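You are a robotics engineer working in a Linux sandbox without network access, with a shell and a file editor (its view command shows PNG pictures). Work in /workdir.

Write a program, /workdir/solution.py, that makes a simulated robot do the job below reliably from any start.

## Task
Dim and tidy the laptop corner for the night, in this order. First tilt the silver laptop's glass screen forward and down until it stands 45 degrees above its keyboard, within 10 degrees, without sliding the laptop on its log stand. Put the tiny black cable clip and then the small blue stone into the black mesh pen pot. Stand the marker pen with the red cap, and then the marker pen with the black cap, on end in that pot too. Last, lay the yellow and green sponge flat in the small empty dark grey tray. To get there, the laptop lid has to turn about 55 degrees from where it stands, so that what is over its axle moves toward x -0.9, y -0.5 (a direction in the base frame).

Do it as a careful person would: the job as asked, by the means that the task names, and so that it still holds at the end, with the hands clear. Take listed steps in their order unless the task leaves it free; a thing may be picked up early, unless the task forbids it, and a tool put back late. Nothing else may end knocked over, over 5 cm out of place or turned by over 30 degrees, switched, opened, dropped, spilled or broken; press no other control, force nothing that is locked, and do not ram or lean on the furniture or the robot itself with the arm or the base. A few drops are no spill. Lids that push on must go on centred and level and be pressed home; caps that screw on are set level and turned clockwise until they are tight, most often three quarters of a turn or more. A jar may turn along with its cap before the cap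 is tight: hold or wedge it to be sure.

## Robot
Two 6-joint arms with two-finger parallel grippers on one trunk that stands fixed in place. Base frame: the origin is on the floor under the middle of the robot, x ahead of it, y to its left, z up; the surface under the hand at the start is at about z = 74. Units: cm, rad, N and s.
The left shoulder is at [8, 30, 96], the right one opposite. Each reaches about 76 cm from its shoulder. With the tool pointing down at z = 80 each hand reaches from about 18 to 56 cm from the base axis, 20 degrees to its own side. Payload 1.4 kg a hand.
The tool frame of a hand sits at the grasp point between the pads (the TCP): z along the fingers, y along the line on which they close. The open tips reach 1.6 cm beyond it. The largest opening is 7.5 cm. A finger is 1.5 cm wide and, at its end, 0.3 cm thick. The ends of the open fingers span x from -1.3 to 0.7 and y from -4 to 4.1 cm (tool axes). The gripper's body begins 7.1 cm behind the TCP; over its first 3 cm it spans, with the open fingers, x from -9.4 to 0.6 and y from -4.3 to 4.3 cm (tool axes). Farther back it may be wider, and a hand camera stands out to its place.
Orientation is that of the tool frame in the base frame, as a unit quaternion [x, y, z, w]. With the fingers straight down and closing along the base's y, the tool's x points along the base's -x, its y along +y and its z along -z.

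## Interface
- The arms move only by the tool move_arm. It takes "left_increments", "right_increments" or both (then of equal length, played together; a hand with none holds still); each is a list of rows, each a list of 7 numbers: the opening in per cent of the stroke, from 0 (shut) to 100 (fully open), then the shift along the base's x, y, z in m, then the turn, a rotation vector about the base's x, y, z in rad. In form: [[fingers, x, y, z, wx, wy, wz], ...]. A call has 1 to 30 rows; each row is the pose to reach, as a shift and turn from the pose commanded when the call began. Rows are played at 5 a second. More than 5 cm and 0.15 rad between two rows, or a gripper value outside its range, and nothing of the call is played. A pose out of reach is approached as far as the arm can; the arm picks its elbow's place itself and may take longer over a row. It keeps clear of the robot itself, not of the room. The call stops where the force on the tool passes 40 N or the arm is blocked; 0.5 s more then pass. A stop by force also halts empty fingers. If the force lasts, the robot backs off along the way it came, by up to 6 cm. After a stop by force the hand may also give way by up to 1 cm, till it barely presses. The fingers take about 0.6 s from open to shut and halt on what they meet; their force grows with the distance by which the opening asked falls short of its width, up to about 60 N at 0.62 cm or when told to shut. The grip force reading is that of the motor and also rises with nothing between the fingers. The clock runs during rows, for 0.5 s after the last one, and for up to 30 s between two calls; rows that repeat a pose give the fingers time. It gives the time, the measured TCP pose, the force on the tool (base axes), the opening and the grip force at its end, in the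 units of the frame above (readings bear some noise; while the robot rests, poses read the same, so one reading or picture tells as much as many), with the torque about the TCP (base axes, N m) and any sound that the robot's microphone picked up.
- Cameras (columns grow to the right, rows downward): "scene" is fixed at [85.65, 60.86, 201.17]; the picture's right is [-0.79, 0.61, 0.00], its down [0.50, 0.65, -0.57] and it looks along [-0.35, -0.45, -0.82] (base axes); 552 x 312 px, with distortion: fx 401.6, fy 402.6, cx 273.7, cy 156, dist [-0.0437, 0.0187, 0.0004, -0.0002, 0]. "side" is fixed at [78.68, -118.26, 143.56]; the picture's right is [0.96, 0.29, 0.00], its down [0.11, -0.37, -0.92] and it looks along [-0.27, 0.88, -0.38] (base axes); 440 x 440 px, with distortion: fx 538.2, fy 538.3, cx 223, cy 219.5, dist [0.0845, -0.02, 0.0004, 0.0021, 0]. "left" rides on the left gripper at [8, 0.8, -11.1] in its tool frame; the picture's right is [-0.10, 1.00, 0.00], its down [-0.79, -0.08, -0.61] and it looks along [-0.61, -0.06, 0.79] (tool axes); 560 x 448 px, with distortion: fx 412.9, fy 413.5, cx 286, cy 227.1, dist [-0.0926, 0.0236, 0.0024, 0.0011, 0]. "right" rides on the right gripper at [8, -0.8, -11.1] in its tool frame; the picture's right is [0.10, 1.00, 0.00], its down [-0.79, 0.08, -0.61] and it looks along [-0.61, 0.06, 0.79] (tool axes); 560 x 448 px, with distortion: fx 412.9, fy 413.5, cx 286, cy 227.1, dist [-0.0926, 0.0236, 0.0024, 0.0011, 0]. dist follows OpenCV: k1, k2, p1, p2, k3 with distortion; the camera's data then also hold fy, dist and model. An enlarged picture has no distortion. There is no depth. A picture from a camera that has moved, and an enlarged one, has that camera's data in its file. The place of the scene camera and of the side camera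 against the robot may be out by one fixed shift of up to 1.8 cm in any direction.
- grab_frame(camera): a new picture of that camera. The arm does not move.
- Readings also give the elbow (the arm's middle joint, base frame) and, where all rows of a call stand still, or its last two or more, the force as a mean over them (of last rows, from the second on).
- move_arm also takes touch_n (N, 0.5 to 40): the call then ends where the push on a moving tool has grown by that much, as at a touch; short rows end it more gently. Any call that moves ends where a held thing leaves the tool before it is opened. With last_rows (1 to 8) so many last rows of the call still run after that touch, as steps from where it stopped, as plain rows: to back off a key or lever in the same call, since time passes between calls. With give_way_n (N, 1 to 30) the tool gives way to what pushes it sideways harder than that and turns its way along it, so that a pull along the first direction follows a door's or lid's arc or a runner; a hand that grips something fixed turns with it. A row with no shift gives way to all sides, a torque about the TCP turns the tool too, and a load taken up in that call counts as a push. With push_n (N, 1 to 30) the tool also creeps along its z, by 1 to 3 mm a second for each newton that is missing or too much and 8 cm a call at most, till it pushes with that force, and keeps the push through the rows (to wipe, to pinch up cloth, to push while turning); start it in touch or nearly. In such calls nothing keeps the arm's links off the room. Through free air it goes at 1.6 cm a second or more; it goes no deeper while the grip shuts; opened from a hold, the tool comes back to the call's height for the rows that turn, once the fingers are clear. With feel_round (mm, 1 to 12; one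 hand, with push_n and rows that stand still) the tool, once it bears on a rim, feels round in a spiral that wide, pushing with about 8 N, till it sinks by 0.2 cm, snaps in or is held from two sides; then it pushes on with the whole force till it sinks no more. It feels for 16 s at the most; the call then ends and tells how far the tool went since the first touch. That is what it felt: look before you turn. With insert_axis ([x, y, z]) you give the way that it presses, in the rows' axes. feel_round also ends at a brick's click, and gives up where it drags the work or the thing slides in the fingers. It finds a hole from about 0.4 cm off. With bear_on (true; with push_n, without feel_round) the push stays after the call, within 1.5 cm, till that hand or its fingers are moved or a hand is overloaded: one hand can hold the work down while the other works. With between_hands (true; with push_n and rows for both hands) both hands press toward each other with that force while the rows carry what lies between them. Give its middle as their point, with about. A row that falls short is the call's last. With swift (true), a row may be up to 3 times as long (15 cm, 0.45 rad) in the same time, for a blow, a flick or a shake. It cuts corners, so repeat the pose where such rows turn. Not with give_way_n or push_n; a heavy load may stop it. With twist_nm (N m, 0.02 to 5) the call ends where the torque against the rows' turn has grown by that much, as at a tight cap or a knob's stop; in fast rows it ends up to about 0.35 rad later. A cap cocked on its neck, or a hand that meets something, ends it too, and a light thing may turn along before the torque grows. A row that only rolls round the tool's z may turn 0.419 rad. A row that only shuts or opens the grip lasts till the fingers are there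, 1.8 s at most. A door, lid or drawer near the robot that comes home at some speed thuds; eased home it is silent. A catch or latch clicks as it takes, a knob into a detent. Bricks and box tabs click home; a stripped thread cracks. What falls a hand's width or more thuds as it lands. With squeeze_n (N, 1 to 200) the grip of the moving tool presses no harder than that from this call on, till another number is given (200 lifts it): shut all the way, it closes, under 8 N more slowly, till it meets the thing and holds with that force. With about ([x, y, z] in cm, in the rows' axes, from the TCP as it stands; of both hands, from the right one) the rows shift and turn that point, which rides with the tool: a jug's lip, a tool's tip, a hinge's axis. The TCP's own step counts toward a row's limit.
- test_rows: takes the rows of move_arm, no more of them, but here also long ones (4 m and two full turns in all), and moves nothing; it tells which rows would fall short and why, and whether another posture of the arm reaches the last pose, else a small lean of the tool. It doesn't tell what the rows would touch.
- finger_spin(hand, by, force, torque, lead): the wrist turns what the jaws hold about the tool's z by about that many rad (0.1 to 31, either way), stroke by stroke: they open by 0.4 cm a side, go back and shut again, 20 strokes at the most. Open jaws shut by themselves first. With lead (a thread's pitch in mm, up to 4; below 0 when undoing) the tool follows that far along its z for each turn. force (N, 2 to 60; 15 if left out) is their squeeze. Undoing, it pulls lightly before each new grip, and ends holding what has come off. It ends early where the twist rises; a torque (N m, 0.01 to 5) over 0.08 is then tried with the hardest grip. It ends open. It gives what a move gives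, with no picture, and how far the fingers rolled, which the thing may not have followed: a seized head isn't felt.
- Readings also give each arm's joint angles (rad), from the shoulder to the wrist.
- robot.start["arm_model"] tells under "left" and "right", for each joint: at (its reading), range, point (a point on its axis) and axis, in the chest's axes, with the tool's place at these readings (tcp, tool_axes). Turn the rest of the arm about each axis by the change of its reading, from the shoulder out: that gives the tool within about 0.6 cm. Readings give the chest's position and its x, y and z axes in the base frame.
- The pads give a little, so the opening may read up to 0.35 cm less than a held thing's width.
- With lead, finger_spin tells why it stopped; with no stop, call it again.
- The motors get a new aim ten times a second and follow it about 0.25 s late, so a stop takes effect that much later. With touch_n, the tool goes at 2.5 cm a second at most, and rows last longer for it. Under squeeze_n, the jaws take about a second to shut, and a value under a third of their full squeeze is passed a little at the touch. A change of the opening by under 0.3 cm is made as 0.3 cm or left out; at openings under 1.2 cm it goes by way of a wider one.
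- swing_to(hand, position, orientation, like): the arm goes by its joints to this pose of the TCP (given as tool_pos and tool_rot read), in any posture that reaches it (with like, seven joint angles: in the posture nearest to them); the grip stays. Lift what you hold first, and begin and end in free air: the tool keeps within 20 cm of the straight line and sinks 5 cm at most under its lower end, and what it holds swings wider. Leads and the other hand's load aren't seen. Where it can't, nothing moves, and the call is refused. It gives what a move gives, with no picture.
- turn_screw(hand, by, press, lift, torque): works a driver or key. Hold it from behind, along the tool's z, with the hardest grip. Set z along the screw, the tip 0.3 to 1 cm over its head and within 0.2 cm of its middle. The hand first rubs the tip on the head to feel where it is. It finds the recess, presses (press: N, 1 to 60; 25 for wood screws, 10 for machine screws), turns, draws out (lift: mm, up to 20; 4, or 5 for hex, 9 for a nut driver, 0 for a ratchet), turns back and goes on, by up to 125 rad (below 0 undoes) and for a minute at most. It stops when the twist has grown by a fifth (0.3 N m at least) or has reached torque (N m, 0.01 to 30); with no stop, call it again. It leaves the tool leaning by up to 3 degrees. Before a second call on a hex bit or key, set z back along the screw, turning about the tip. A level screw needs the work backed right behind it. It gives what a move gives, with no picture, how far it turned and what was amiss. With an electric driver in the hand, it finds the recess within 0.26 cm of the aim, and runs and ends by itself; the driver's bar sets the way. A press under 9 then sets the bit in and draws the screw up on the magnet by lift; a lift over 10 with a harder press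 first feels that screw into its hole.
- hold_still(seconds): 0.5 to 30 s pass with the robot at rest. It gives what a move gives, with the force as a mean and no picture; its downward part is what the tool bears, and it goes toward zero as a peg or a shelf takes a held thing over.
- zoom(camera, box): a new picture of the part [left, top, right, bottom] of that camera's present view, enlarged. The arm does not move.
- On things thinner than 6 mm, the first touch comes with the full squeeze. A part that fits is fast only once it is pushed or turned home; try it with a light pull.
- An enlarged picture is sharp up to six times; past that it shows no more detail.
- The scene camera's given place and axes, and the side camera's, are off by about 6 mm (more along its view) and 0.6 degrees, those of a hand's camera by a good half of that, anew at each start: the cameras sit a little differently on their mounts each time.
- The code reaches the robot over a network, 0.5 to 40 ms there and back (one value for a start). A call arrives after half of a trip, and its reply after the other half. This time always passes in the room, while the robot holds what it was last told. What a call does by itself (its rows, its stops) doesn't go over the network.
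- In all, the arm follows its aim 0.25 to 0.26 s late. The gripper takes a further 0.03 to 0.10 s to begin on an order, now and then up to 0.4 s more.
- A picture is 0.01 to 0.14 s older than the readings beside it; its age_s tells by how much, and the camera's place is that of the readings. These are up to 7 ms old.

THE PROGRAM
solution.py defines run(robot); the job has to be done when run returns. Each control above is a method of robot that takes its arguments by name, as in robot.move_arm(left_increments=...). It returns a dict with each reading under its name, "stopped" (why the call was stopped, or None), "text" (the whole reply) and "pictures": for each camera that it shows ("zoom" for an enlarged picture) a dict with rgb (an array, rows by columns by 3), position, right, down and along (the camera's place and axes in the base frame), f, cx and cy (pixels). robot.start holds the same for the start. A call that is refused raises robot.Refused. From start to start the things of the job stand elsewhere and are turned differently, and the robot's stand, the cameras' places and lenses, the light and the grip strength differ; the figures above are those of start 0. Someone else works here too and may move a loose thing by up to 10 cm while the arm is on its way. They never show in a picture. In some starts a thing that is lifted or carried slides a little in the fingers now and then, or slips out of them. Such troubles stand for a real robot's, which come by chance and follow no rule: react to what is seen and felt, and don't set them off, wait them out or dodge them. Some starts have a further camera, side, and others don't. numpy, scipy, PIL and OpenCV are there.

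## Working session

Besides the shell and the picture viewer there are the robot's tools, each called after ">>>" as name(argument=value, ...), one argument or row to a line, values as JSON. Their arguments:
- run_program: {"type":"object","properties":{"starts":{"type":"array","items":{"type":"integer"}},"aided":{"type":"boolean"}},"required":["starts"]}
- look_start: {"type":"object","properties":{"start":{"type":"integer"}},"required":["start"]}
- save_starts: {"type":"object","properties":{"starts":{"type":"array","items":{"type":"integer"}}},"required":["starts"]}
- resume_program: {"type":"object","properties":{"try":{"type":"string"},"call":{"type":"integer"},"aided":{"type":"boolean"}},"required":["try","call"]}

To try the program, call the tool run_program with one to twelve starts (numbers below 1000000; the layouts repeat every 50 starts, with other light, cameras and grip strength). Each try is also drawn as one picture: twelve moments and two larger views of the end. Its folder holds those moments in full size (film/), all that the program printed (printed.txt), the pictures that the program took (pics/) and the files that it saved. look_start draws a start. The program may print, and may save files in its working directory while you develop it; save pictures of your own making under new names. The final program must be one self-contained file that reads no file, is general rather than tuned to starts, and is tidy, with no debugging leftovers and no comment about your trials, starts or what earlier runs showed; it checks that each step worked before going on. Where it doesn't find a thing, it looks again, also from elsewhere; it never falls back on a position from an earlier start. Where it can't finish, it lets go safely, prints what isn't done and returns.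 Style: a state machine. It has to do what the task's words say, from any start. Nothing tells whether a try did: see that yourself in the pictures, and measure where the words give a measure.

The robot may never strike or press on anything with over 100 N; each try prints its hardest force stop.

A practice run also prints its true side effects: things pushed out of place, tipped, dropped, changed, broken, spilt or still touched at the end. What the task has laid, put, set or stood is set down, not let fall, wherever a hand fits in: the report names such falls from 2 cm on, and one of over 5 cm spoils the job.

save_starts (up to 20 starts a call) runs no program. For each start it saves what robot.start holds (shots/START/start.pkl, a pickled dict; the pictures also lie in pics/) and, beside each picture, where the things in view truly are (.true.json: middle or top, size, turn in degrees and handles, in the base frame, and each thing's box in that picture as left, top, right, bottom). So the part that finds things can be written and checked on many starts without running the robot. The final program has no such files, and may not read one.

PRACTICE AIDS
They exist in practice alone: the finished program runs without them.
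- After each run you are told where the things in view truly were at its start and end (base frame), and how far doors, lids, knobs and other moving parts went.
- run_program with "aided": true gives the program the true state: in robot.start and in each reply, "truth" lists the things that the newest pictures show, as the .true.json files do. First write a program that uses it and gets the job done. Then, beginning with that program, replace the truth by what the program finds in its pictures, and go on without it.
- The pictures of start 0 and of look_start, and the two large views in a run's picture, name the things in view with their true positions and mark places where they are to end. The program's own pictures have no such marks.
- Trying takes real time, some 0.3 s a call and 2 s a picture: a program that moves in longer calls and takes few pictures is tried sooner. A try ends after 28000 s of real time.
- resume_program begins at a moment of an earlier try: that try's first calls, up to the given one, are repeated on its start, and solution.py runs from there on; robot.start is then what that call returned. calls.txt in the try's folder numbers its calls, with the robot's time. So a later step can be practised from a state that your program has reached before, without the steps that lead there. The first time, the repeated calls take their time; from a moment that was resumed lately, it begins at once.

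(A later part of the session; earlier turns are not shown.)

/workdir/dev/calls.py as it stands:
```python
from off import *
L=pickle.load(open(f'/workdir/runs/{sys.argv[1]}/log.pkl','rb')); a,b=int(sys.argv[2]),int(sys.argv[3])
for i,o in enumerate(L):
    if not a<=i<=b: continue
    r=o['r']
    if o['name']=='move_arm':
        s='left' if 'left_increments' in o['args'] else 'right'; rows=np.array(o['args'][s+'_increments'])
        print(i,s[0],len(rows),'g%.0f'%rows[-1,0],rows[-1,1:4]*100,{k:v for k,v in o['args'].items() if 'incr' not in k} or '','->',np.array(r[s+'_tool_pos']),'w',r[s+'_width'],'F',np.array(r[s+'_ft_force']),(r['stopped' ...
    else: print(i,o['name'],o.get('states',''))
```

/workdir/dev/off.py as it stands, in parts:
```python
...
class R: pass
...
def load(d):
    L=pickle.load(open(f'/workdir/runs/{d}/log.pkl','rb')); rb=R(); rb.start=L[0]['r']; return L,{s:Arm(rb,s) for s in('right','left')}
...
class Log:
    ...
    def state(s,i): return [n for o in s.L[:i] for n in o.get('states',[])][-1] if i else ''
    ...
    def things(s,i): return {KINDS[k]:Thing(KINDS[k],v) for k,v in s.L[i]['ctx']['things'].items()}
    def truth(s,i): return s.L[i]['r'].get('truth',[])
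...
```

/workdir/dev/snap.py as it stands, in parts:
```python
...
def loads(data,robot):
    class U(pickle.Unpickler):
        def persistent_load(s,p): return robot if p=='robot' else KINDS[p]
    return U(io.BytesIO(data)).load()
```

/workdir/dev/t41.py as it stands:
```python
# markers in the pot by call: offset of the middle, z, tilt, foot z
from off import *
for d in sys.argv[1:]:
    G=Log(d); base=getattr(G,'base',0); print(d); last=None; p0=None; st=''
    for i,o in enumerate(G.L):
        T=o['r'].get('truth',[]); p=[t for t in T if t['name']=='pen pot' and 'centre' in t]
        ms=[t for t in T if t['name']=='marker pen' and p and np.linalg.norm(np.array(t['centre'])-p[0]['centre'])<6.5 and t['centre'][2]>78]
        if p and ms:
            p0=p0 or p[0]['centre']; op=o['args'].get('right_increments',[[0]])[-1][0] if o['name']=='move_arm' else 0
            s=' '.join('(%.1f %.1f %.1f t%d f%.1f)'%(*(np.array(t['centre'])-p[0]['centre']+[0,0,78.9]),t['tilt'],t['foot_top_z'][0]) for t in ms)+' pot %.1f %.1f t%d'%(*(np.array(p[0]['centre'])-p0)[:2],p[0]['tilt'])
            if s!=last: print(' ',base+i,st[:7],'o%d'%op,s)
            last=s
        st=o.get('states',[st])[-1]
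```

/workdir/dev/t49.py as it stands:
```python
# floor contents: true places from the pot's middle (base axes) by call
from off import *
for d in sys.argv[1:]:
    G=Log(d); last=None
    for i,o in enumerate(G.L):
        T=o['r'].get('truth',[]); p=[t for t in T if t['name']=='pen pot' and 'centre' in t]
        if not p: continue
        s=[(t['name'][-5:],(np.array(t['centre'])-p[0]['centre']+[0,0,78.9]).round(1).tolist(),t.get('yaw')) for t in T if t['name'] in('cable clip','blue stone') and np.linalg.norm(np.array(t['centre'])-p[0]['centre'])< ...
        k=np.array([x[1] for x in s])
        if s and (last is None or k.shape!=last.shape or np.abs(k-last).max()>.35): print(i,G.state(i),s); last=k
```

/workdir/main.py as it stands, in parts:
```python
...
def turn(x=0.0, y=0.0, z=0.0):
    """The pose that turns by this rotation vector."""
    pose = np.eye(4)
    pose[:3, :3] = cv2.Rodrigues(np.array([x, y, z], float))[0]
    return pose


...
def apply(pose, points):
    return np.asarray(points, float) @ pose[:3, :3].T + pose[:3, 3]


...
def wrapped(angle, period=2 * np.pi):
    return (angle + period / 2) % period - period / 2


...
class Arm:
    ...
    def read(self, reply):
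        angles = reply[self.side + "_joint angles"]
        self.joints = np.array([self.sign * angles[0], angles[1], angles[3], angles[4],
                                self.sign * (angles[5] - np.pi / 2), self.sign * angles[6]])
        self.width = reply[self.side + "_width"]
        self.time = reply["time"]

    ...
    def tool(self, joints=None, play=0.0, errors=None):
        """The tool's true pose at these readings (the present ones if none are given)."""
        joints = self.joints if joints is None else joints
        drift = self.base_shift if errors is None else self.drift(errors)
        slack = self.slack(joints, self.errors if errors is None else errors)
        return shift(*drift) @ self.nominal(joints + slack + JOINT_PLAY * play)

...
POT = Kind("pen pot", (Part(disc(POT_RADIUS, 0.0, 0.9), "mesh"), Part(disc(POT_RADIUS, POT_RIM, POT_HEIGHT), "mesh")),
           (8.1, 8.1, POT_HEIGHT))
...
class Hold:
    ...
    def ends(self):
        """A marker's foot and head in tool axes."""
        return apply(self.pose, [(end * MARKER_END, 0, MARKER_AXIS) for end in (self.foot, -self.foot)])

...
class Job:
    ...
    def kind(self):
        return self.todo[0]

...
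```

>>> resume_program(
  try="032_start14",
  call=99,
  aided=true,
)

```text
start 14: the program ran to its end; ended at 591 s after 117 calls; force stops 0; side effects: none; picture: runs/033_start14/film.png
truly, at the start (base frame, cm): laptop lid middle [64.0, 27.9, 95.8], turned to 100.1 degrees (shut 0.0, open 125.0); cable clip middle [34.1, -24.1, 75.1], turned -13.0 degrees; pen pot middle [59.2, -13.8, 78.9], turned 71.0 degrees; blue stone middle [40.0, -2.0, 75.2], turned -90.0 degrees; marker pen middle [41.8, -32.7, 74.9], turned -132.0 degrees; pen pot top [59.2, -13.8, 74.4], turned 71.0 degrees; marker pen middle [51.0, -10.0, 74.9], turned -90.0 degrees; sponge middle [42.6, -10.4, 75.6]; parts tray top [58.8, -30.7, 74.3], turned 162.0 degrees; laptop control key middle [44.7, 32.0, 84.2], slid to -0.0 (shut 0.0, open 0.2); laptop function key middle [45.8, 30.1, 84.2], slid to -0.0 (shut 0.0, open 0.2); laptop alt key middle [46.9, 28.2, 84.2], slid to -0.0 (shut 0.0, open 0.2); laptop shift key middle [47.1, 32.1, 84.2], slid to -0.0 (shut 0.0, open 0.2); laptop z key middle [48.8, 29.3, 84.2], slid to -0.0 (shut 0.0, open 0.2); laptop caps key middle [48.5, 34.2, 84.2], slid to -0.0 (shut 0.0, open 0.2); laptop a key middle [49.6, 32.3, 84.2], slid to -0.0 (shut 0.0, open 0.2)
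truly, at the end (base frame, cm): laptop lid middle [55.2, 22.9, 92.5], turned to 43.6 degrees (shut 0.0, open 125.0); cable clip middle [58.8, -14.5, 75.2], turned -17.0 degrees; pen pot middle [60.6, -13.6, 78.9], turned 75.0 degrees; blue stone middle [61.7, -11.7, 75.6], turned 130.0 degrees; marker pen middle [61.1, -15.7, 81.2], turned 94.0 degrees; pen pot top [60.6, -13.6, 74.4], turned 75.0 degrees; marker pen middle [59.5, -12.5, 81.1], turned 22.0 degrees; sponge middle [42.6, -10.4, 75.6]; parts tray top [58.8, -30.7, 74.3], turned 162.0 degrees; laptop right key middle [57.9, 9.2, 84.2], slid to -0.0 (shut 0.0, open 0.2); laptop down key middle [56.8, 11.1, 84.2], slid to -0.0 (shut 0.0, open 0.2); laptop up key middle [59.7, 10.3, 84.2], slid to -0.0 (shut 0.0, open 0.2); midi keyboard pad three middle [71.7, -7.3, 81.1], slid to -0.0 (shut 0.0, open 0.2); midi keyboard pad two middle [71.7, -2.5, 81.1], slid to -0.0 (shut 0.0, open 0.2); laptop slash key middle [58.6, 12.2, 84.2], slid to -0.0 (shut 0.0, open 0.2); laptop left key middle [55.7, 13.0, 84.2], slid to -0.0 (shut 0.0, open 0.2)
truly, parts that move: laptop lid turns from 0 (shut) to 125 (open) degrees: 100.1 at the start, 43.6 to 100.1 on the way, 43.6 at the end; laptop control key slides from 0 (shut) to 2 (open) mm: -0 at the start, -0 to -0 on the way, -0 at the end; laptop function key slides from 0 (shut) to 2 (open) mm: -0 at the start, -0 to -0 on the way, -0 at the end; laptop alt key slides from 0 (shut) to 2 (open) mm: -0 at the start, -0 to -0 on the way, -0 at the end; laptop shift key slides from 0 (shut) to 2 (open) mm: -0 at the start, -0 to -0 on the way, -0 at the end; laptop z key slides from 0 (shut) to 2 (open) mm: -0 at the start, -0 to -0 on the way, -0 at the end; laptop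 caps key slides from 0 (shut) to 2 (open) mm: -0 at the start, -0 to -0 on the way, -0 at the end; laptop a key slides from 0 (shut) to 2 (open) mm: -0 at the start, -0 to -0 on the way, -0 at the end
{'OPENBLAS_NUM_THREADS': '1', 'OMP_NUM_THREADS': '1'} 2
cpu 68 calls 118 MB 280
```

```bash
cd /workdir/dev && cat ../runs/033_start14/trace.txt; python3 t41.py 033_start14; python3 t49.py 033_start14
```

```text
[99 t261] survey [99 t261] aim [101 t265] offer align 0.98 [ 0.59 -2.08 -1.2 ]
pot 0.96 [-0.1  0.   0. ] held 0.9 [-0.49 -0.02  0.08  0.02  0.02]
[104 t272] stand short 0.34 spot [ 1.4  -2.42  0.4 ] lean [ 0.56 -0.97  9.4 ] score 7.0
ends [ 0.73 -0.95  0.73  1.48 -2.36 14.07]
[117 t305] check_pot lying {'blue stone': array([0.2, 1.8]), 'cable clip': array([-1.8,  0.2])}
standing marker with the red cap 0.69 [[ 0.52 -1.07  0.79]
 [ 1.17 -3.35 13.21]]
Done: stand the marker with the red cap in the pot.
[121 t322] approach [125 t339] grasp [130 t350] aim [133 t362] offer align 0.85 [ 1.23 -1.6  -1.2 ]
pot 0.85 [ 0.16 -0.32  0.  ] held 0.91 [ 0.18 -0.05  0.24  0.02 -0.  ]
[136 t368] stand short 2.71 spot [-1.98  1.98  0.4 ] lean [-0.34  0.34  9.4 ] score 2.7
[146 t398] offer pot 0.83 [ 0.59 -0.32  0.  ] held 0.74 [ 1.21 -0.01  0.11 -0.01 -0.04]
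[148 t404] offer [148 t404] set_down [157 t441] approach [161 t455] grasp [166 t467] aim [168 t471] offer align 0.84 [-0.21 -1.39  0.  ]
pot 0.81 [-0.21 -0.59  0.  ] held 0.64 [-1.5   0.14  0.16 -0.02 -0.08]
[171 t478] offer pot 0.77 [-0.11  0.11  0.  ] held 0.88 [ 0.05 -0.01  0.11  0.01  0.08]
[173 t491] stand short 2.57 spot [2.7  0.72 0.4 ] lean [0.46 0.12 9.4 ] score 1.9
[183 t514] offer pot 0.72 [0.69 0.59 0.  ] held 0.78 [-0.38  0.05 -0.02 -0.01 -0.  ]
[185 t518] stand short 1.29 spot [-2.42  1.4   0.4 ] lean [-0.41  0.24  9.4 ] score 1.2
[197 t546] offer pot 0.78 [-0.27 -0.32  0.  ] held 0.89 [ 0.12 -0.12 -0.25  0.01 -0.03]
[199 t549] stand short -0.09 spot [-1.4   2.42  0.4 ] lean [-0.24  0.41  9.4 ] score 0.7
ends [-0.97  1.8   0.55 -1.33  2.32 13.98]
[212 t575] check_pot lying {'blue stone': array([1.4, 1.6]), 'cable clip': array([-1.2, -1. ])}
standing marker with the red cap 0.62 [[ 0.02 -1.08  0.79]
 [ 0.68 -3.52 13.18]]
standing marker with the black cap 0.59 [[-2.52  0.48  2.  ]
 [-3.13 -0.29 14.6 ]]
Done: stand the marker with the black cap in the pot.
033_start14
  109 stand o0 (0.6 -1.3 84.1 t94 f77.2) pot 0.0 0.0 t0
  110 stand o0 (0.5 -1.3 82.2 t94 f75.3) pot 0.2 -0.3 t0
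  111 stand o0 (0.5 -1.3 81.1 t94 f74.3) pot 0.2 -0.3 t0
  112 stand o0 (0.4 -1.4 81.2 t90 f74.4) pot 0.2 -0.1 t0
  113 stand o0 (0.5 -1.6 81.2 t90 f74.4) pot 0.2 -0.1 t0
  114 stand o0 (0.6 -1.6 81.2 t90 f74.4) pot 0.3 -0.1 t0
  115 stand o80 (0.6 -2.1 81.2 t91 f74.3) pot 0.3 -0.1 t0
  142 stand o0 (0.6 -2.1 81.2 t91 f74.3) (-0.6 0.6 84.2 t84 f77.3) pot 0.3 -0.1 t0
  143 stand o0 (0.4 -2.2 81.2 t93 f74.3) (-0.1 0.8 83.6 t86 f76.7) pot 0.5 0.0 t0
  144 stand o0 (0.4 -2.1 81.2 t93 f74.3) (-0.1 0.8 83.5 t86 f76.7) pot 0.5 0.0 t0
  145 stand o0 (0.4 -2.2 81.2 t93 f74.3) (-0.1 0.8 83.6 t87 f76.7) pot 0.5 0.0 t0
  146 stand o0 (0.4 -2.2 81.2 t93 f74.3) pot 0.5 0.0 t0
  179 stand o0 (0.4 -2.2 81.2 t93 f74.3) (2.0 0.8 84.0 t95 f77.2) pot 0.5 0.0 t0
  180 stand o0 (0.5 -2.1 81.2 t93 f74.3) (1.9 0.7 83.6 t97 f76.7) pot 1.1 0.2 t0
  181 stand o0 (0.5 -2.1 81.2 t92 f74.3) (1.9 0.7 83.6 t97 f76.7) pot 1.2 0.2 t0
  183 stand o0 (0.5 -2.1 81.2 t92 f74.3) pot 1.2 0.2 t0
  191 stand o0 (0.5 -2.1 81.2 t92 f74.3) (-1.1 1.1 84.4 t80 f77.6) pot 1.2 0.2 t0
  192 stand o0 (0.5 -2.1 81.2 t92 f74.3) (-1.1 1.2 82.6 t80 f75.8) pot 1.2 0.2 t0
  193 stand o0 (0.5 -2.1 81.2 t92 f74.3) (-0.4 1.6 82.6 t81 f75.7) pot 1.2 0.2 t0
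  194 stand o0 (0.5 -2.1 81.2 t93 f74.3) (-0.4 1.6 82.6 t81 f75.7) pot 1.2 0.2 t0
  195 stand o0 (0.5 -2.1 81.2 t93 f74.3) (-0.4 1.6 82.5 t81 f75.7) pot 1.2 0.2 t0
  196 stand o0 (0.5 -2.1 81.2 t93 f74.3) (-0.4 1.7 82.6 t81 f75.7) pot 1.2 0.2 t0
  197 stand o0 (0.5 -2.1 81.2 t93 f74.3) pot 0.9 0.3 t0
  205 stand o0 (0.5 -2.1 81.2 t93 f74.3) (-1.1 1.1 84.2 t88 f77.4) pot 0.9 0.3 t0
  206 stand o0 (0.5 -2.1 81.2 t93 f74.3) (-1.1 1.2 82.4 t88 f75.6) pot 0.9 0.3 t0
  207 stand o0 (0.5 -2.1 81.2 t93 f74.3) (-1.2 1.3 81.2 t88 f74.3) pot 0.9 0.3 t0
  208 stand o0 (0.5 -2.1 81.2 t93 f74.3) (-1.2 1.3 81.5 t90 f74.7) pot 0.9 0.3 t0
  209 stand o0 (0.5 -2.1 81.2 t93 f74.3) (-1.3 1.6 81.4 t91 f74.6) pot 0.9 0.3 t0
  210 stand o80 (0.5 -2.1 81.2 t93 f74.3) (-1.0 0.9 81.2 t89 f74.4) pot 0.9 0.3 t0
  211 stand o80 (0.5 -2.1 81.2 t93 f74.3) (-1.1 1.1 81.1 t90 f74.4) pot 0.9 0.3 t0
0  [(' clip', [-2.1, 0.4, 75.2], -3.0), ('stone', [0.5, 0.7, 75.6], 123.0)]
13 stand [(' clip', [-2.1, 0.4, 75.2], -2.0), ('stone', [0.5, 1.5, 75.6], 128.0)]
44 stand [(' clip', [-2.1, 0.4, 75.2], -3.0), ('stone', [1.1, 1.7, 75.6], 127.0)]
94 stand [(' clip', [-1.3, 0.7, 75.2], -2.0), ('stone', [1.1, 1.8, 75.6], 128.0)]
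98 stand [(' clip', [-2.1, 0.3, 75.2], 2.0), ('stone', [1.0, 1.8, 75.6], 131.0)]
109 stand [(' clip', [-1.8, -0.9, 75.2], -17.0), ('stone', [1.1, 1.8, 75.6], 131.0)]
```

```bash
cd /workdir/dev && cat t25.py; python3 - <<'E'
from off import *
G=Log('033_start14')
for i in (10,11,12,13,14,43,44):
    print(i,[t for t in G.truth(i) if t['name']=='marker pen'])
E
python3 calls.py 033_start14 5 17;python3 calls.py 033_start14 37 46
```

```text
from off import *
G=Log(sys.argv[1]); ctx=None
for i,o in enumerate(G.L):
    if 'ctx' in o: fi=i
    if i>1 and G.state(i)=='stand' and o['name']=='move_arm' and G.hold(fi):
        c=G.L[fi]['ctx']; a=Arm(G.rb,'right'); a.calibrate(c['errors']); a.read(o['r']); h=G.hold(fi); e=apply(a.tool(),h.ends()); pot=G.things(fi)[POT].state[:3]
        T=o['r']['truth']; tp=[np.array(t['centre']) for t in T if t['name']=='pen pot' and 'centre' in t]
        if not tp or e[0][2]>85: continue
        tp=tp[0]*[1,1,0]+[0,0,74]; g=lambda n:[np.array(t['centre'])-tp for t in T if t['name']==n and 'centre' in t]
        M=sorted(g('marker pen'),key=lambda m:np.linalg.norm(m-(e.mean(0)-pot)))
        print(i,'foot',e[0]-pot,'head',e[1]-pot,'mid err',M[0]-(e.mean(0)-pot),'| pot',tp[:2],'stone',*g('blue stone'),'clip',*g('cable clip'),'other',*[m for m in M[1:] if abs(m[0])<4],np.array(o['r']['right_ft_force']))
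10 [{'name': 'marker pen', 'centre': [60.3, -15.2, 84.1], 'size': [13.5, 2.0, 1.8], 'yaw': -53.0, 'tilt': 94, 'foot_top_z': [77.2, 90.9]}, {'name': 'marker pen', 'centre': [51.0, -10.0, 74.9], 'size': [13.5, 2.0, 1.8], 'yaw': -90.0, 'tilt': 0, 'foot_top_z': [74.0, 75.8]}]
11 [{'name': 'marker pen', 'centre': [60.4, -15.5, 82.2], 'size': [13.5, 2.0, 1.8], 'yaw': -54.0, 'tilt': 94, 'foot_top_z': [75.3, 89.1]}, {'name': 'marker pen', 'centre': [51.0, -10.0, 74.9], 'size': [13.5, 2.0, 1.8], 'yaw': -90.0, 'tilt': 0, 'foot_top_z': [74.0, 75.8]}]
12 [{'name': 'marker pen', 'centre': [60.4, -15.5, 81.1], 'size': [13.5, 2.0, 1.8], 'yaw': -50.0, 'tilt': 94, 'foot_top_z': [74.3, 88.0]}, {'name': 'marker pen', 'centre': [51.0, -10.0, 74.9], 'size': [13.5, 2.0, 1.8], 'yaw': -90.0, 'tilt': 0, 'foot_top_z': [74.0, 75.8]}]
13 [{'name': 'marker pen', 'centre': [60.3, -15.4, 81.2], 'size': [13.5, 2.0, 1.8], 'yaw': 106.0, 'tilt': 90, 'foot_top_z': [74.4, 88.0]}, {'name': 'marker pen', 'centre': [51.0, -10.0, 74.9], 'size': [13.5, 2.0, 1.8], 'yaw': -90.0, 'tilt': 0, 'foot_top_z': [74.0, 75.8]}]
14 [{'name': 'marker pen', 'centre': [60.4, -15.6, 81.2], 'size': [13.5, 2.0, 1.8], 'yaw': 110.0, 'tilt': 90, 'foot_top_z': [74.4, 88.0]}, {'name': 'marker pen', 'centre': [51.0, -10.0, 74.9], 'size': [13.5, 2.0, 1.8], 'yaw': -90.0, 'tilt': 0, 'foot_top_z': [74.0, 75.8]}]
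43 [{'name': 'marker pen', 'centre': [60.6, -16.1, 81.2], 'size': [13.5, 2.0, 1.8], 'yaw': 101.0, 'tilt': 91, 'foot_top_z': [74.3, 88.0]}, {'name': 'marker pen', 'centre': [59.4, -13.4, 84.2], 'size': [13.5, 2.0, 1.8], 'yaw': -33.0, 'tilt': 84, 'foot_top_z': [77.3, 91.1]}]
44 [{'name': 'marker pen', 'centre': [60.6, -16.1, 81.2], 'size': [13.5, 2.0, 1.8], 'yaw': 92.0, 'tilt': 93, 'foot_top_z': [74.3, 88.0]}, {'name': 'marker pen', 'centre': [60.1, -13.1, 83.6], 'size': [13.5, 2.0, 1.8], 'yaw': -47.0, 'tilt': 86, 'foot_top_z': [76.7, 90.4]}]
5 grab_frame ['stand']
6 r 5 g0 [-0.07 -0.77 -1.7 ]  -> [ 56.73 -13.21  98.74] w 1.6 F [-1.2  0.5  1.4]  
7 r 5 g0 [-0.11  0.27 -1.06] {'touch_n': 18.0} -> [ 56.68 -13.03  97.55] w 1.6 F [-0.5 -0.3  1.7]  
8 r 6 g0 [ 0.16 -0.44 -1.82] {'touch_n': 18.0} -> [ 56.76 -13.28  95.72] w 1.6 F [-0.3  0.   1.8]  
9 r 6 g0 [ 0.94 -0.87 -1.76] {'touch_n': 18.0} -> [ 57.41 -14.37  93.38] w 1.6 F [-3.4 -0.4  1.8]  
10 r 6 g0 [ 0.42 -0.7  -2.67] {'touch_n': 18.0} -> [ 57.84 -14.83  90.85] w 1.6 F [-3.3 -0.3  2.5]  
11 r 6 g0 [ 0.07 -0.48 -2.01] {'touch_n': 18.0} -> [ 57.92 -15.17  88.93] w 1.6 F [-2.9  0.6  2.6]  
12 r 6 g0 [-0.22  0.44 -1.39] {'touch_n': 18.0} -> [ 57.82 -15.11  87.85] w 1.6 F [-2.6 -0.7  3.1]  
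13 r 7 g0 [ 0.67 -0.93  1.1 ]  -> [ 58.55 -16.21  88.19] w 1.6 F [-0.1  0.4 -3. ]  
14 r 5 g0 [ 0.23 -0.42 -0.03]  -> [ 58.68 -16.45  88.14] w 1.6 F [-1.2  0.3 -2.1]  
15 r 5 g0 [ 0.06 -0.29 -1.18] {'touch_n': 18.0} -> [ 58.85 -16.58  88.02] w 1.6 F [-3.5 -0.6  3.2]  
16 r 4 g80 [0. 0. 0.]  -> [ 58.85 -16.63  87.84] w 6.01 F [-1.3  0.2  2.6]  
17 r 10 g80 [ 0.26 -0.54  6.9 ]  -> [ 59.05 -17.21  93.49] w 6.01 F [ 0.1  0.8 -3.6]  
37 grab_frame ['stand']
38 r 5 g0 [ 0.71 -1.02 -1.55]  -> [ 60.   -15.42 101.47] w 1.95 F [-0.7  0.2  1.3]  
39 r 6 g0 [ 0.04  0.03 -1.71] {'touch_n': 18.0} -> [ 60.06 -15.42  99.77] w 1.95 F [-0.7  1.   1.7]  
40 r 6 g0 [-0.15  0.47 -1.81] {'touch_n': 18.0} -> [ 60.07 -15.24  97.86] w 1.95 F [1.1 1.6 0.6]  
41 r 6 g0 [ 0.08 -0.48 -1.75] {'touch_n': 18.0} -> [ 60.08 -15.37  96.1 ] w 1.95 F [0.1 1.  1.6]  
42 r 6 g0 [-1.1   1.29 -2.34] {'touch_n': 18.0} -> [ 59.04 -14.39  93.74] w 1.95 F [-0.2  0.1  2. ]  
43 r 6 g0 [-0.65  0.6  -2.52] {'touch_n': 18.0} -> [ 58.39 -13.74  91.2 ] w 1.95 F [-0.1 -0.7  2.7]  
44 r 6 g0 [ 0.04 -0.22 -1.94] {'touch_n': 18.0} -> [ 58.89 -13.78  90.51] w 1.95 F [-0.8  0.1  3.4]  
45 r 5 g0 [-0.64  0.15 -1.51] {'touch_n': 18.0} -> [ 58.84 -13.54  90.43] w 1.95 F [-1.3  0.6  4.8]  
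46 r 5 g0 [1.18 0.04 3.63]  -> [ 58.91 -13.72  90.69] w 1.95 F [ 0.8 -0.5 -0.8]  
```

```bash
cd /workdir/dev && python3 - <<'E'
s=open('t25.py').read()
s=s.replace(",np.array(o['r']['right_ft_force']))",")").replace("'| pot',tp[:2],","'| pot err',(pot-tp)[:2],").replace(",'other',*[m for m in M[1:] if abs(m[0])<4]","").replace("G=Log(sys.argv[1]); ctx=None","G=Log(sys.argv[1]); ctx=None; np.set_printoptions(precision=1)")
open('t25.py','w').write(s)
E
python3 t25.py 033_start14
```

```text
8 foot [ 0.  -0.9 10.1] head [-2.2  0.4 23.3] mid err [ 0.7  0.3 -1.8] | pot err [0.1 0.1] stone [0.5 0.7 1.6] clip [-2.1  0.4  1.2]
9 foot [ 0.7 -2.   7.8] head [-1.6 -0.6 21. ] mid err [ 0.6  0.3 -1.8] | pot err [0.1 0.1] stone [0.5 0.7 1.6] clip [-2.1  0.4  1.2]
10 foot [ 1.1 -2.4  5.2] head [-1.2 -1.  18.4] mid err [ 0.7  0.4 -1.7] | pot err [0.1 0.2] stone [0.5 0.7 1.6] clip [-2.1  0.4  1.2]
11 foot [ 1.2 -2.8  3.3] head [-1.1 -1.4 16.5] mid err [ 0.4  0.8 -1.7] | pot err [-0.1  0.5] stone [0.5 0.7 1.6] clip [-2.1  0.4  1.2]
12 foot [ 1.2 -2.7  2.3] head [-1.2 -1.4 15.4] mid err [ 0.5  0.7 -1.7] | pot err [-0.1  0.5] stone [0.5 0.7 1.6] clip [-2.1  0.4  1.2]
13 foot [ 0.2 -1.   2.3] head [-0.2 -2.9 15.6] mid err [ 0.4  0.5 -1.8] | pot err [-0.1  0.3] stone [0.5 1.5 1.6] clip [-2.1  0.4  1.2]
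14 foot [ 0.2 -1.1  2.2] head [-0.1 -3.2 15.5] mid err [ 0.5  0.5 -1.7] | pot err [-0.1  0.3] stone [0.5 1.5 1.6] clip [-2.1  0.4  1.2]
15 foot [ 0.5 -1.2  2.2] head [ 0.1 -3.3 15.5] mid err [ 0.3  0.6 -1.7] | pot err [-0.2  0.3] stone [0.4 1.5 1.6] clip [-2.1  0.4  1.2]
16 foot [ 0.4 -1.3  2. ] head [ 0.1 -3.3 15.3] mid err [ 0.3  0.2 -1.5] | pot err [-0.2  0.3] stone [0.4 1.5 1.6] clip [-2.1  0.4  1.2]
17 foot [ 0.5 -1.9  7.6] head [ 0.3 -3.8 20.9] mid err [ 0.2  0.8 -7.1] | pot err [-0.2  0.3] stone [0.4 1.5 1.6] clip [-2.1  0.4  1.2]
18 foot [ 0.6 -1.9  7.8] head [ 0.4 -3.8 21.1] mid err [ 0.1  0.8 -7.2] | pot err [-0.2  0.3] stone [0.4 1.5 1.6] clip [-2.1  0.4  1.2]
41 foot [ 0.2  0.  10.3] head [ 1.3 -2.1 23.5] mid err [ 0.2  0.4 -1.9] | pot err [0.3 0.7] stone [0.4 1.5 1.6] clip [-2.1  0.4  1.2]
42 foot [-1.   1.   7.8] head [ 0.2 -1.1 21. ] mid err [ 0.4  0.  -1.7] | pot err [0.3 0.7] stone [0.4 1.5 1.6] clip [-2.1  0.4  1.2]
43 foot [-1.5  1.5  5.3] head [-0.4 -0.5 18.5] mid err [ 0.4  0.1 -1.7] | pot err [0.3 0.7] stone [0.4 1.5 1.6] clip [-2.1  0.4  1.2]
44 foot [-0.6  1.8  4.6] head [-0.  -0.5 17.9] mid err [ 0.2  0.1 -1.7] | pot err [0.1 0.6] stone [1.1 1.7 1.6] clip [-2.1  0.4  1.2]
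45 foot [-0.6  1.9  4.6] head [ 0.  -0.3 17.8] mid err [ 0.2 -0.  -1.7] | pot err [0.1 0.6] stone [1.1 1.7 1.6] clip [-2.1  0.4  1.2]
46 foot [-0.4  1.8  4.9] head [ 0.1 -0.5 18.1] mid err [ 0.1  0.2 -1.9] | pot err [0.1 0.6] stone [1.1 1.7 1.6] clip [-2.1  0.4  1.2]
78 foot [-0.2  0.9 10.2] head [-1.2  0.5 23.6] mid err [ 0.9 -0.1 -1.8] | pot err [0.2 0.8] stone [1.1 1.7 1.6] clip [-2.1  0.4  1.2]
79 foot [1.1 1.2 8.1] head [-0.   0.8 21.5] mid err [ 0.9 -0.1 -1.9] | pot err [0.2 0.8] stone [1.1 1.7 1.6] clip [-2.1  0.4  1.2]
80 foot [1.6 1.  5.3] head [ 0.5  0.7 18.6] mid err [ 0.9 -0.1 -1.9] | pot err [0.2 0.8] stone [1.1 1.7 1.6] clip [-2.1  0.4  1.2]
81 foot [2.3 1.4 4.7] head [ 0.8  0.8 18. ] mid err [ 0.4 -0.4 -1.8] | pot err [-0.4  0.6] stone [1.1 1.7 1.6] clip [-2.1  0.4  1.2]
82 foot [2.4 1.3 4.6] head [ 0.8  0.8 17.9] mid err [ 0.3 -0.3 -1.6] | pot err [-0.5  0.6] stone [1.1 1.8 1.6] clip [-2.1  0.4  1.2]
83 foot [2.4 1.4 4.9] head [ 0.8  0.8 18.2] mid err [ 0.3 -0.4 -1.9] | pot err [-0.5  0.6] stone [1.1 1.8 1.6] clip [-2.1  0.4  1.2]
90 foot [ 0.8  0.9 10.8] head [ 2.5 -0.4 24. ] mid err [-0.7  0.1 -2. ] | pot err [-0.6  0.7] stone [1.1 1.8 1.6] clip [-2.1  0.4  1.2]
91 foot [-0.6  1.9  8.4] head [ 1.2  0.6 21.6] mid err [-0.5 -0.2 -2.1] | pot err [-0.6  0.7] stone [1.1 1.8 1.6] clip [-2.1  0.4  1.2]
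92 foot [-1.4  2.   5.8] head [ 0.2  0.7 19.1] mid err [-0.5 -0.3 -2.1] | pot err [-0.6  0.7] stone [1.1 1.8 1.6] clip [-2.1  0.4  1.2]
93 foot [-1.4  1.8  3.9] head [ 0.3  0.6 17.1] mid err [-0.6  0.  -1.9] | pot err [-0.6  0.7] stone [1.1 1.8 1.6] clip [-2.1  0.3  1.2]
94 foot [-0.5  2.6  3.8] head [ 0.7  1.1 17.1] mid err [-0.5 -0.2 -1.9] | pot err [-0.6  0.7] stone [1.1 1.8 1.6] clip [-1.3  0.7  1.2]
95 foot [-0.4  2.3  3.6] head [ 0.7  0.9 16.9] mid err [-0.6  0.  -1.7] | pot err [-0.6  0.7] stone [1.1 1.8 1.6] clip [-1.3  0.7  1.2]
96 foot [-0.4  2.4  3.6] head [ 0.8  0.9 16.9] mid err [-0.6 -0.  -1.7] | pot err [-0.6  0.7] stone [1.1 1.8 1.6] clip [-1.3  0.7  1.2]
97 foot [-0.4  2.7  3.9] head [ 0.8  1.2 17.2] mid err [-0.6 -0.2 -1.9] | pot err [-0.6  0.7] stone [1.1 1.8 1.6] clip [-1.3  0.7  1.2]
104 foot [-0.5 -0.  10.4] head [-0.6 -2.7 23.5] mid err [ 0.5  0.6 -1.8] | pot err [0.4 1.2] stone [1.  1.8 1.6] clip [-2.1  0.3  1.2]
105 foot [-0.9  1.3  8.6] head [-1.  -1.5 21.7] mid err [ 0.6  0.3 -1.8] | pot err [0.4 1.2] stone [1.  1.8 1.6] clip [-2.1  0.3  1.2]
106 foot [-1.6  2.2  5.4] head [-1.7 -0.6 18.6] mid err [ 0.6  0.3 -1.8] | pot err [0.4 1.2] stone [1.  1.8 1.6] clip [-2.1  0.3  1.2]
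107 foot [-1.6  2.   3.6] head [-1.6 -0.8 16.7] mid err [ 0.5  0.6 -1.7] | pot err [0.4 1.2] stone [1.  1.8 1.6] clip [-2.1  0.2  1.2]
108 foot [-1.7  2.2  2.2] head [-1.8 -0.5 15.4] mid err [ 0.6  0.5 -1.6] | pot err [0.4 1.2] stone [1.  1.8 1.6] clip [-2.1  0.   1.2]
109 foot [-1.   1.3  2.7] head [-2.6  1.  16.1] mid err [ 0.6  0.2 -1.9] | pot err [0.4 1.2] stone [1.1 1.8 1.6] clip [-1.8 -0.9  1.2]
110 foot [-1.2  1.6  2.5] head [-2.8  1.3 15.8] mid err [ 0.7  0.1 -1.8] | pot err [0.4 1.2] stone [1.1 1.9 1.6] clip [-1.8 -0.9  1.2]
111 foot [-1.1  1.6  2.5] head [-2.8  1.3 15.8] mid err [ 0.9 -0.6 -2. ] | pot err [0.4 1.2] stone [1.1 1.9 1.6] clip [-1.8 -0.9  1.2]
112 foot [-1.2  1.7  8.6] head [-3.   1.3 21.9] mid err [ 1.  -0.4 -8.2] | pot err [0.4 1.2] stone [1.1 1.9 1.6] clip [-1.8 -0.9  1.2]
113 foot [-1.3  1.7  8.7] head [-3.   1.3 22. ] mid err [ 1.  -0.4 -8.2] | pot err [0.4 1.2] stone [1.1 1.9 1.6] clip [-1.8 -0.9  1.2]
```

```bash
cd /workdir/dev && cat > t54.py <<'E'
# error of the marker's middle and foot from the pot's middle just before it lands (radial, tangential of the arm)
from off import *
import zlib,snap,glob,os
np.set_printoptions(precision=1)
E=[]
for d in sorted(sum([glob.glob(f'../runs/{a}*') for a in sys.argv[1:]],[])):
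    if not os.path.exists(d+'/snaps.pkl'): continue
    SN=pickle.load(open(d+'/snaps.pkl','rb')); d=d.split('/')[-1]; G=Log(d); base=getattr(G,'base',0)
    for c,l in SN.items():
        for name,data in l:
            if name!='stand': continue
            D=snap.loads(zlib.decompress(data),R()); S=D['scene']; A=D['right']; h=D['hold']; p=D['plan']; pot=S.things[POT].state[:3]
            way=getattr(p,'way_in',None) or p.way[:-2]; spot,lean=way[-1]; i=c-base+1; Rz=turn(z=-p.heading)[:3,:3]
            while i<len(G.L) and G.state(i)=='stand' and G.L[i]['name']=='move_arm':
                A.read(G.L[i]['r']); e=apply(A.tool(),h.ends())-pot; T=G.truth(i); i+=1
                tp=[np.array(t['centre'])*[1,1,0]+[0,0,74] for t in T if t['name']=='pen pot' and 'centre' in t]
                if e[0][2]<4.2 and tp:
                    t=min((t for t in T if t['name']=='marker pen'),key=lambda t:np.linalg.norm(t['centre']-tp[0]-e.mean(0)))
                    err=Rz@(t['centre']-tp[0]-e.mean(0)); ax=Rz@(e[1]-e[0])/13.44
                    ctl=Rz@(e[0]-spot); pe=Rz@(pot-tp[0])
                    print(d[:3],d[9:],c,h.kind.name[16:19],'foot',h.foot,'ctl',ctl[:2],'mid err',err,'pot err',pe[:2],'lean %.0f %.0f'%tuple(np.degrees(ax[:2])),'true tilt',t['tilt']-90,'yaw %.0f'%np.degrees(wrapped(np.radians(t['yaw'])-p.heading)),'spot',(Rz@spot)[:2]); E.append(np.r_[ctl[:2],err,pe[:2]]); break
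np.set_printoptions(precision=2); print(np.mean(E,0),np.std(E,0))
E
python3 t54.py 026 027 032 033
```

```text
026 10 98 red foot 1 ctl [0.1 0.1] mid err [-0.3 -0.7 -0.1] pot err [ 0.3 -0.1] lean 1 -6 true tilt 1 yaw 79 spot [1.  2.6]
026 10 147 bla foot 1 ctl [0.2 0.1] mid err [-0.3 -0.1 -0.3] pot err [0.4 0.1] lean 7 8 true tilt -6 yaw -128 spot [-1.3 -2.5]
026 10 158 bla foot 1 ctl [0.2 0.2] mid err [-0.4  0.4  0.1] pot err [0.6 0.5] lean 8 6 true tilt -8 yaw -148 spot [-2.3 -1.5]
026 10 170 bla foot 1 ctl [0.2 0.2] mid err [-0.2  0.1 -0.2] pot err [0.7 0.2] lean 5 9 true tilt -5 yaw -122 spot [-1.9 -2.1]
026 27 95 red foot -1 ctl [0.1 0.2] mid err [-0.3 -0.3  0.1] pot err [ 0.1 -0.1] lean 7 9 true tilt -6 yaw 58 spot [-1.  -2.6]
026 27 143 bla foot 1 ctl [0.2 0. ] mid err [-0.3 -0.2  0.1] pot err [0.2 0.3] lean 5 -3 true tilt -5 yaw 146 spot [-1.2  2.6]
026 30 121 red foot -1 ctl [ 0.1 -0. ] mid err [-0.1 -0.7 -0.2] pot err [ 0.4 -0.3] lean -3 -5 true tilt 3 yaw -124 spot [2.5 1.3]
026 30 188 bla foot -1 ctl [-0. -0.] mid err [-0.1 -0.1 -0.2] pot err [0.9 0.3] lean -11 3 true tilt 11 yaw 167 spot [ 1.3 -2.5]
026 32 96 red foot -1 ctl [ 0. -0.] mid err [-0.2 -0.1  0.1] pot err [0.1 0.3] lean -0 13 true tilt -3 yaw 91 spot [ 1.1 -2.6]
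026 32 126 bla foot -1 ctl [0.2 0.1] mid err [ 0.  -0.2 -0.4] pot err [-0.3  0.6] lean 2 10 true tilt 3 yaw 107 spot [-0.6 -2.7]
026 32 143 bla foot -1 ctl [ 0.1 -0.1] mid err [ 0.6 -0.2  0.3] pot err [0.1 0.4] lean 5 11 true tilt -2 yaw 81 spot [-1.8 -2.1]
026 32 155 bla foot -1 ctl [0. 0.] mid err [ 0.5 -0.   1. ] pot err [0.2 0.5] lean -2 10 true tilt 1 yaw 94 spot [ 0.2 -2.8]
026 33 109 red foot -1 ctl [-0.1 -0. ] mid err [-0.  -0.7 -0.1] pot err [0.3 0.3] lean -8 -6 true tilt 8 yaw -145 spot [2.2 1.7]
026 33 154 bla foot -1 ctl [-0.1  0. ] mid err [-0.2 -0.6  0.1] pot err [0.3 0.4] lean 10 -4 true tilt -10 yaw -21 spot [-2.6  1. ]
026 7 106 red foot 1 ctl [ 0.  -0.1] mid err [-0.2 -0.5 -0.1] pot err [0.3 0.2] lean -2 -10 true tilt 3 yaw 72 spot [0.  2.8]
026 7 138 bla foot 1 ctl [0.3 0.2] mid err [ 0.1 -0.4  0. ] pot err [0.6 0.3] lean 7 7 true tilt -7 yaw -134 spot [-2.  -1.9]
027 13 97 red foot -1 ctl [-0.1 -0. ] mid err [-0.7 -0.8  0.1] pot err [0.3 0.4] lean 2 -10 true tilt 0 yaw -87 spot [-0.4  2.8]
027 13 129 bla foot 1 ctl [-0.1  0.2] mid err [-0.4  0.2  0. ] pot err [0.6 0.9] lean -3 5 true tilt 2 yaw -70 spot [-0.4 -2.8]
027 22 96 red foot -1 ctl [-0.  -0.1] mid err [-0.5 -0.8  0.1] pot err [0.6 0.2] lean -10 -5 true tilt 10 yaw -156 spot [2.8 0.5]
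027 22 109 red foot -1 ctl [ 0. -0.] mid err [ 0.4 -1.2 -0.4] pot err [ 0.9 -0.3] lean -8 -7 true tilt 10 yaw -146 spot [2.1 1.8]
027 22 161 bla foot -1 ctl [ 0.1 -0. ] mid err [-0.3 -0.2  0.1] pot err [ 1. -0.] lean 11 -2 true tilt -11 yaw -13 spot [-2.4  1.4]
027 28 103 red foot -1 ctl [-0.1 -0.2] mid err [-0.  -1.  -0.3] pot err [ 0.2 -0. ] lean -4 -1 true tilt 4 yaw 177 spot [2.7 0.6]
027 38 105 red foot -1 ctl [0. 0.] mid err [-0.5 -1.   0.2] pot err [0.6 0.3] lean -2 -4 true tilt 5 yaw -140 spot [1.5 2.3]
027 38 137 bla foot 1 ctl [-0.1  0.3] mid err [ 0.1 -0.3 -0.4] pot err [1.2 0.5] lean -3 8 true tilt 4 yaw -62 spot [-1.1 -2.6]
027 5 106 red foot -1 ctl [0.2 0. ] mid err [-0.4  0.   0.1] pot err [0.  0.1] lean 5 9 true tilt -2 yaw 64 spot [-1.8 -2.2]
027 5 139 bla foot -1 ctl [ 0.1 -0.1] mid err [-0.3 -0.3  0.1] pot err [0.  0.1] lean 9 -4 true tilt -8 yaw -25 spot [-2.5  1.2]
027 8 104 red foot -1 ctl [0. 0.] mid err [-0.4 -0.7  0.1] pot err [0.3 1.2] lean 0 -10 true tilt 3 yaw -108 spot [0.  2.8]
027 8 139 bla foot -1 ctl [0. 0.] mid err [-0.3 -0.1 -0.1] pot err [0.6 1.6] lean 3 11 true tilt -2 yaw 79 spot [-1.4 -2.4]
032 11 106 red foot 1 ctl [0.1 0.4] mid err [-0.6 -0.1 -0. ] pot err [0.2 0.4] lean 4 10 true tilt -3 yaw -105 spot [-0.7 -2.7]
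032 11 138 bla foot -1 ctl [0.2 0.1] mid err [ 0.1 -0.8  0.3] pot err [0.1 0.5] lean 8 6 true tilt -8 yaw 42 spot [-2.5 -1.3]
032 14 105 red foot 1 ctl [0.2 0.1] mid err [ 0.  -0.4 -0.1] pot err [0.3 0. ] lean 7 7 true tilt -6 yaw -132 spot [-2.  -1.9]
032 14 138 bla foot -1 ctl [0. 0.] mid err [-0.  -0.4  0.1] pot err [-0.   0.6] lean 9 -2 true tilt -8 yaw -10 spot [-1.5  2.4]
032 14 150 bla foot -1 ctl [-0.  -0.1] mid err [ 0.1 -0.6 -0. ] pot err [0.2 0.4] lean 1 -4 true tilt -2 yaw -79 spot [-0.2  2.8]
032 14 162 bla foot -1 ctl [ 0.1 -0.2] mid err [ 0.4 -0.2 -0.5] pot err [0.1 0.6] lean -7 -5 true tilt 5 yaw -146 spot [0.3 2.8]
032 14 175 bla foot -1 ctl [ 0.1 -0. ] mid err [ 0.3 -0.6 -0.4] pot err [0.3 0.4] lean 12 2 true tilt -15 yaw 7 spot [-2.1  1.9]
032 14 200 bla foot -1 ctl [ 0.  -0.3] mid err [-0.3 -0.2 -0.1] pot err [0.4 0.1] lean -1 6 true tilt 2 yaw 94 spot [ 2.1 -1.9]
032 14 214 bla foot -1 ctl [-0.  -0.1] mid err [ 0.2 -0.9 -0.3] pot err [0.5 0.1] lean -3 -4 true tilt 3 yaw -137 spot [0.1 2.8]
032 17 101 red foot 1 ctl [ 0.2 -0. ] mid err [-0.2  0.   0.2] pot err [0.1 0.6] lean 12 9 true tilt -10 yaw -136 spot [-1.5 -2.4]
032 17 132 bla foot -1 ctl [-0. -0.] mid err [ 0.3 -0.6  0.1] pot err [-0.1  0.9] lean 9 -5 true tilt -9 yaw -29 spot [-2.5  1.3]
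032 21 96 red foot -1 ctl [ 0.1 -0. ] mid err [-0.2 -0.2  0.2] pot err [0.3 0.4] lean -1 10 true tilt 1 yaw 94 spot [ 0.3 -2.8]
032 21 129 bla foot 1 ctl [ 0.  -0.1] mid err [-0.2 -0.6 -0.1] pot err [0.3 0.1] lean 9 -7 true tilt -6 yaw 138 spot [-1.6  2.3]
032 21 141 bla foot 1 ctl [0.  0.1] mid err [-0.2 -0.7 -0.1] pot err [0.5 0.1] lean 1 -10 true tilt 1 yaw 96 spot [-0.3  2.8]
032 21 153 bla foot 1 ctl [-0.1 -0.1] mid err [-0.1 -0.5 -0.1] pot err [0.5 0.2] lean 9 -4 true tilt -9 yaw 158 spot [-2.6  1.2]
032 21 165 bla foot 1 ctl [-0.1 -0. ] mid err [ 0.  -0.4 -0.1] pot err [0.5 0.6] lean 9 -5 true tilt -8 yaw 152 spot [-2.6  0.9]
032 28 112 red foot -1 ctl [0.1 0.1] mid err [-0.2 -0.7 -0.2] pot err [0.1 0.1] lean -11 -1 true tilt 10 yaw -177 spot [ 2.8 -0.2]
032 28 143 bla foot -1 ctl [ 0.1 -0.1] mid err [ 0.2 -0.4 -0. ] pot err [ 0.5 -0.1] lean 14 4 true tilt -11 yaw 20 spot [-2.4  1.4]
032 6 125 red foot -1 ctl [ 0.1 -0.1] mid err [-0.2 -0.4  0.1] pot err [0.1 0.2] lean -10 -3 true tilt 10 yaw -166 spot [2.5 1.3]
032 6 156 bla foot -1 ctl [-0.1  0.1] mid err [ 0.1 -0.5  0. ] pot err [0.3 0. ] lean 12 -1 true tilt -12 yaw -1 spot [-2.7 -0.6]
033 14 104 red foot 1 ctl [0.1 0.3] mid err [-0.2 -0.2 -0.2] pot err [0.  0.2] lean -2 10 true tilt 4 yaw -70 spot [ 0.6 -2.7]
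033 14 136 bla foot -1 ctl [-0.  -0.1] mid err [ 0.2 -0.7 -0. ] pot err [0.5 0.3] lean 6 -8 true tilt -6 yaw -50 spot [-1.3  2.5]
033 14 173 bla foot -1 ctl [-0. -0.] mid err [-0.1 -0.1 -0.1] pot err [0.  0.9] lean -5 2 true tilt 5 yaw 144 spot [2.7 0.9]
033 14 185 bla foot -1 ctl [ 0. -0.] mid err [0.  0.  0.1] pot err [0.5 1.2] lean 10 -6 true tilt -10 yaw -20 spot [-1.9  2.1]
033 14 199 bla foot -1 ctl [-0.   0.1] mid err [-0.4 -0.3  0.1] pot err [0.4 0.8] lean 2 -10 true tilt -2 yaw -74 spot [-0.6  2.7]
[ 0.06  0.02 -0.1  -0.39 -0.03  0.34  0.35] [0.1  0.13 0.28 0.33 0.24 0.28 0.36]
```

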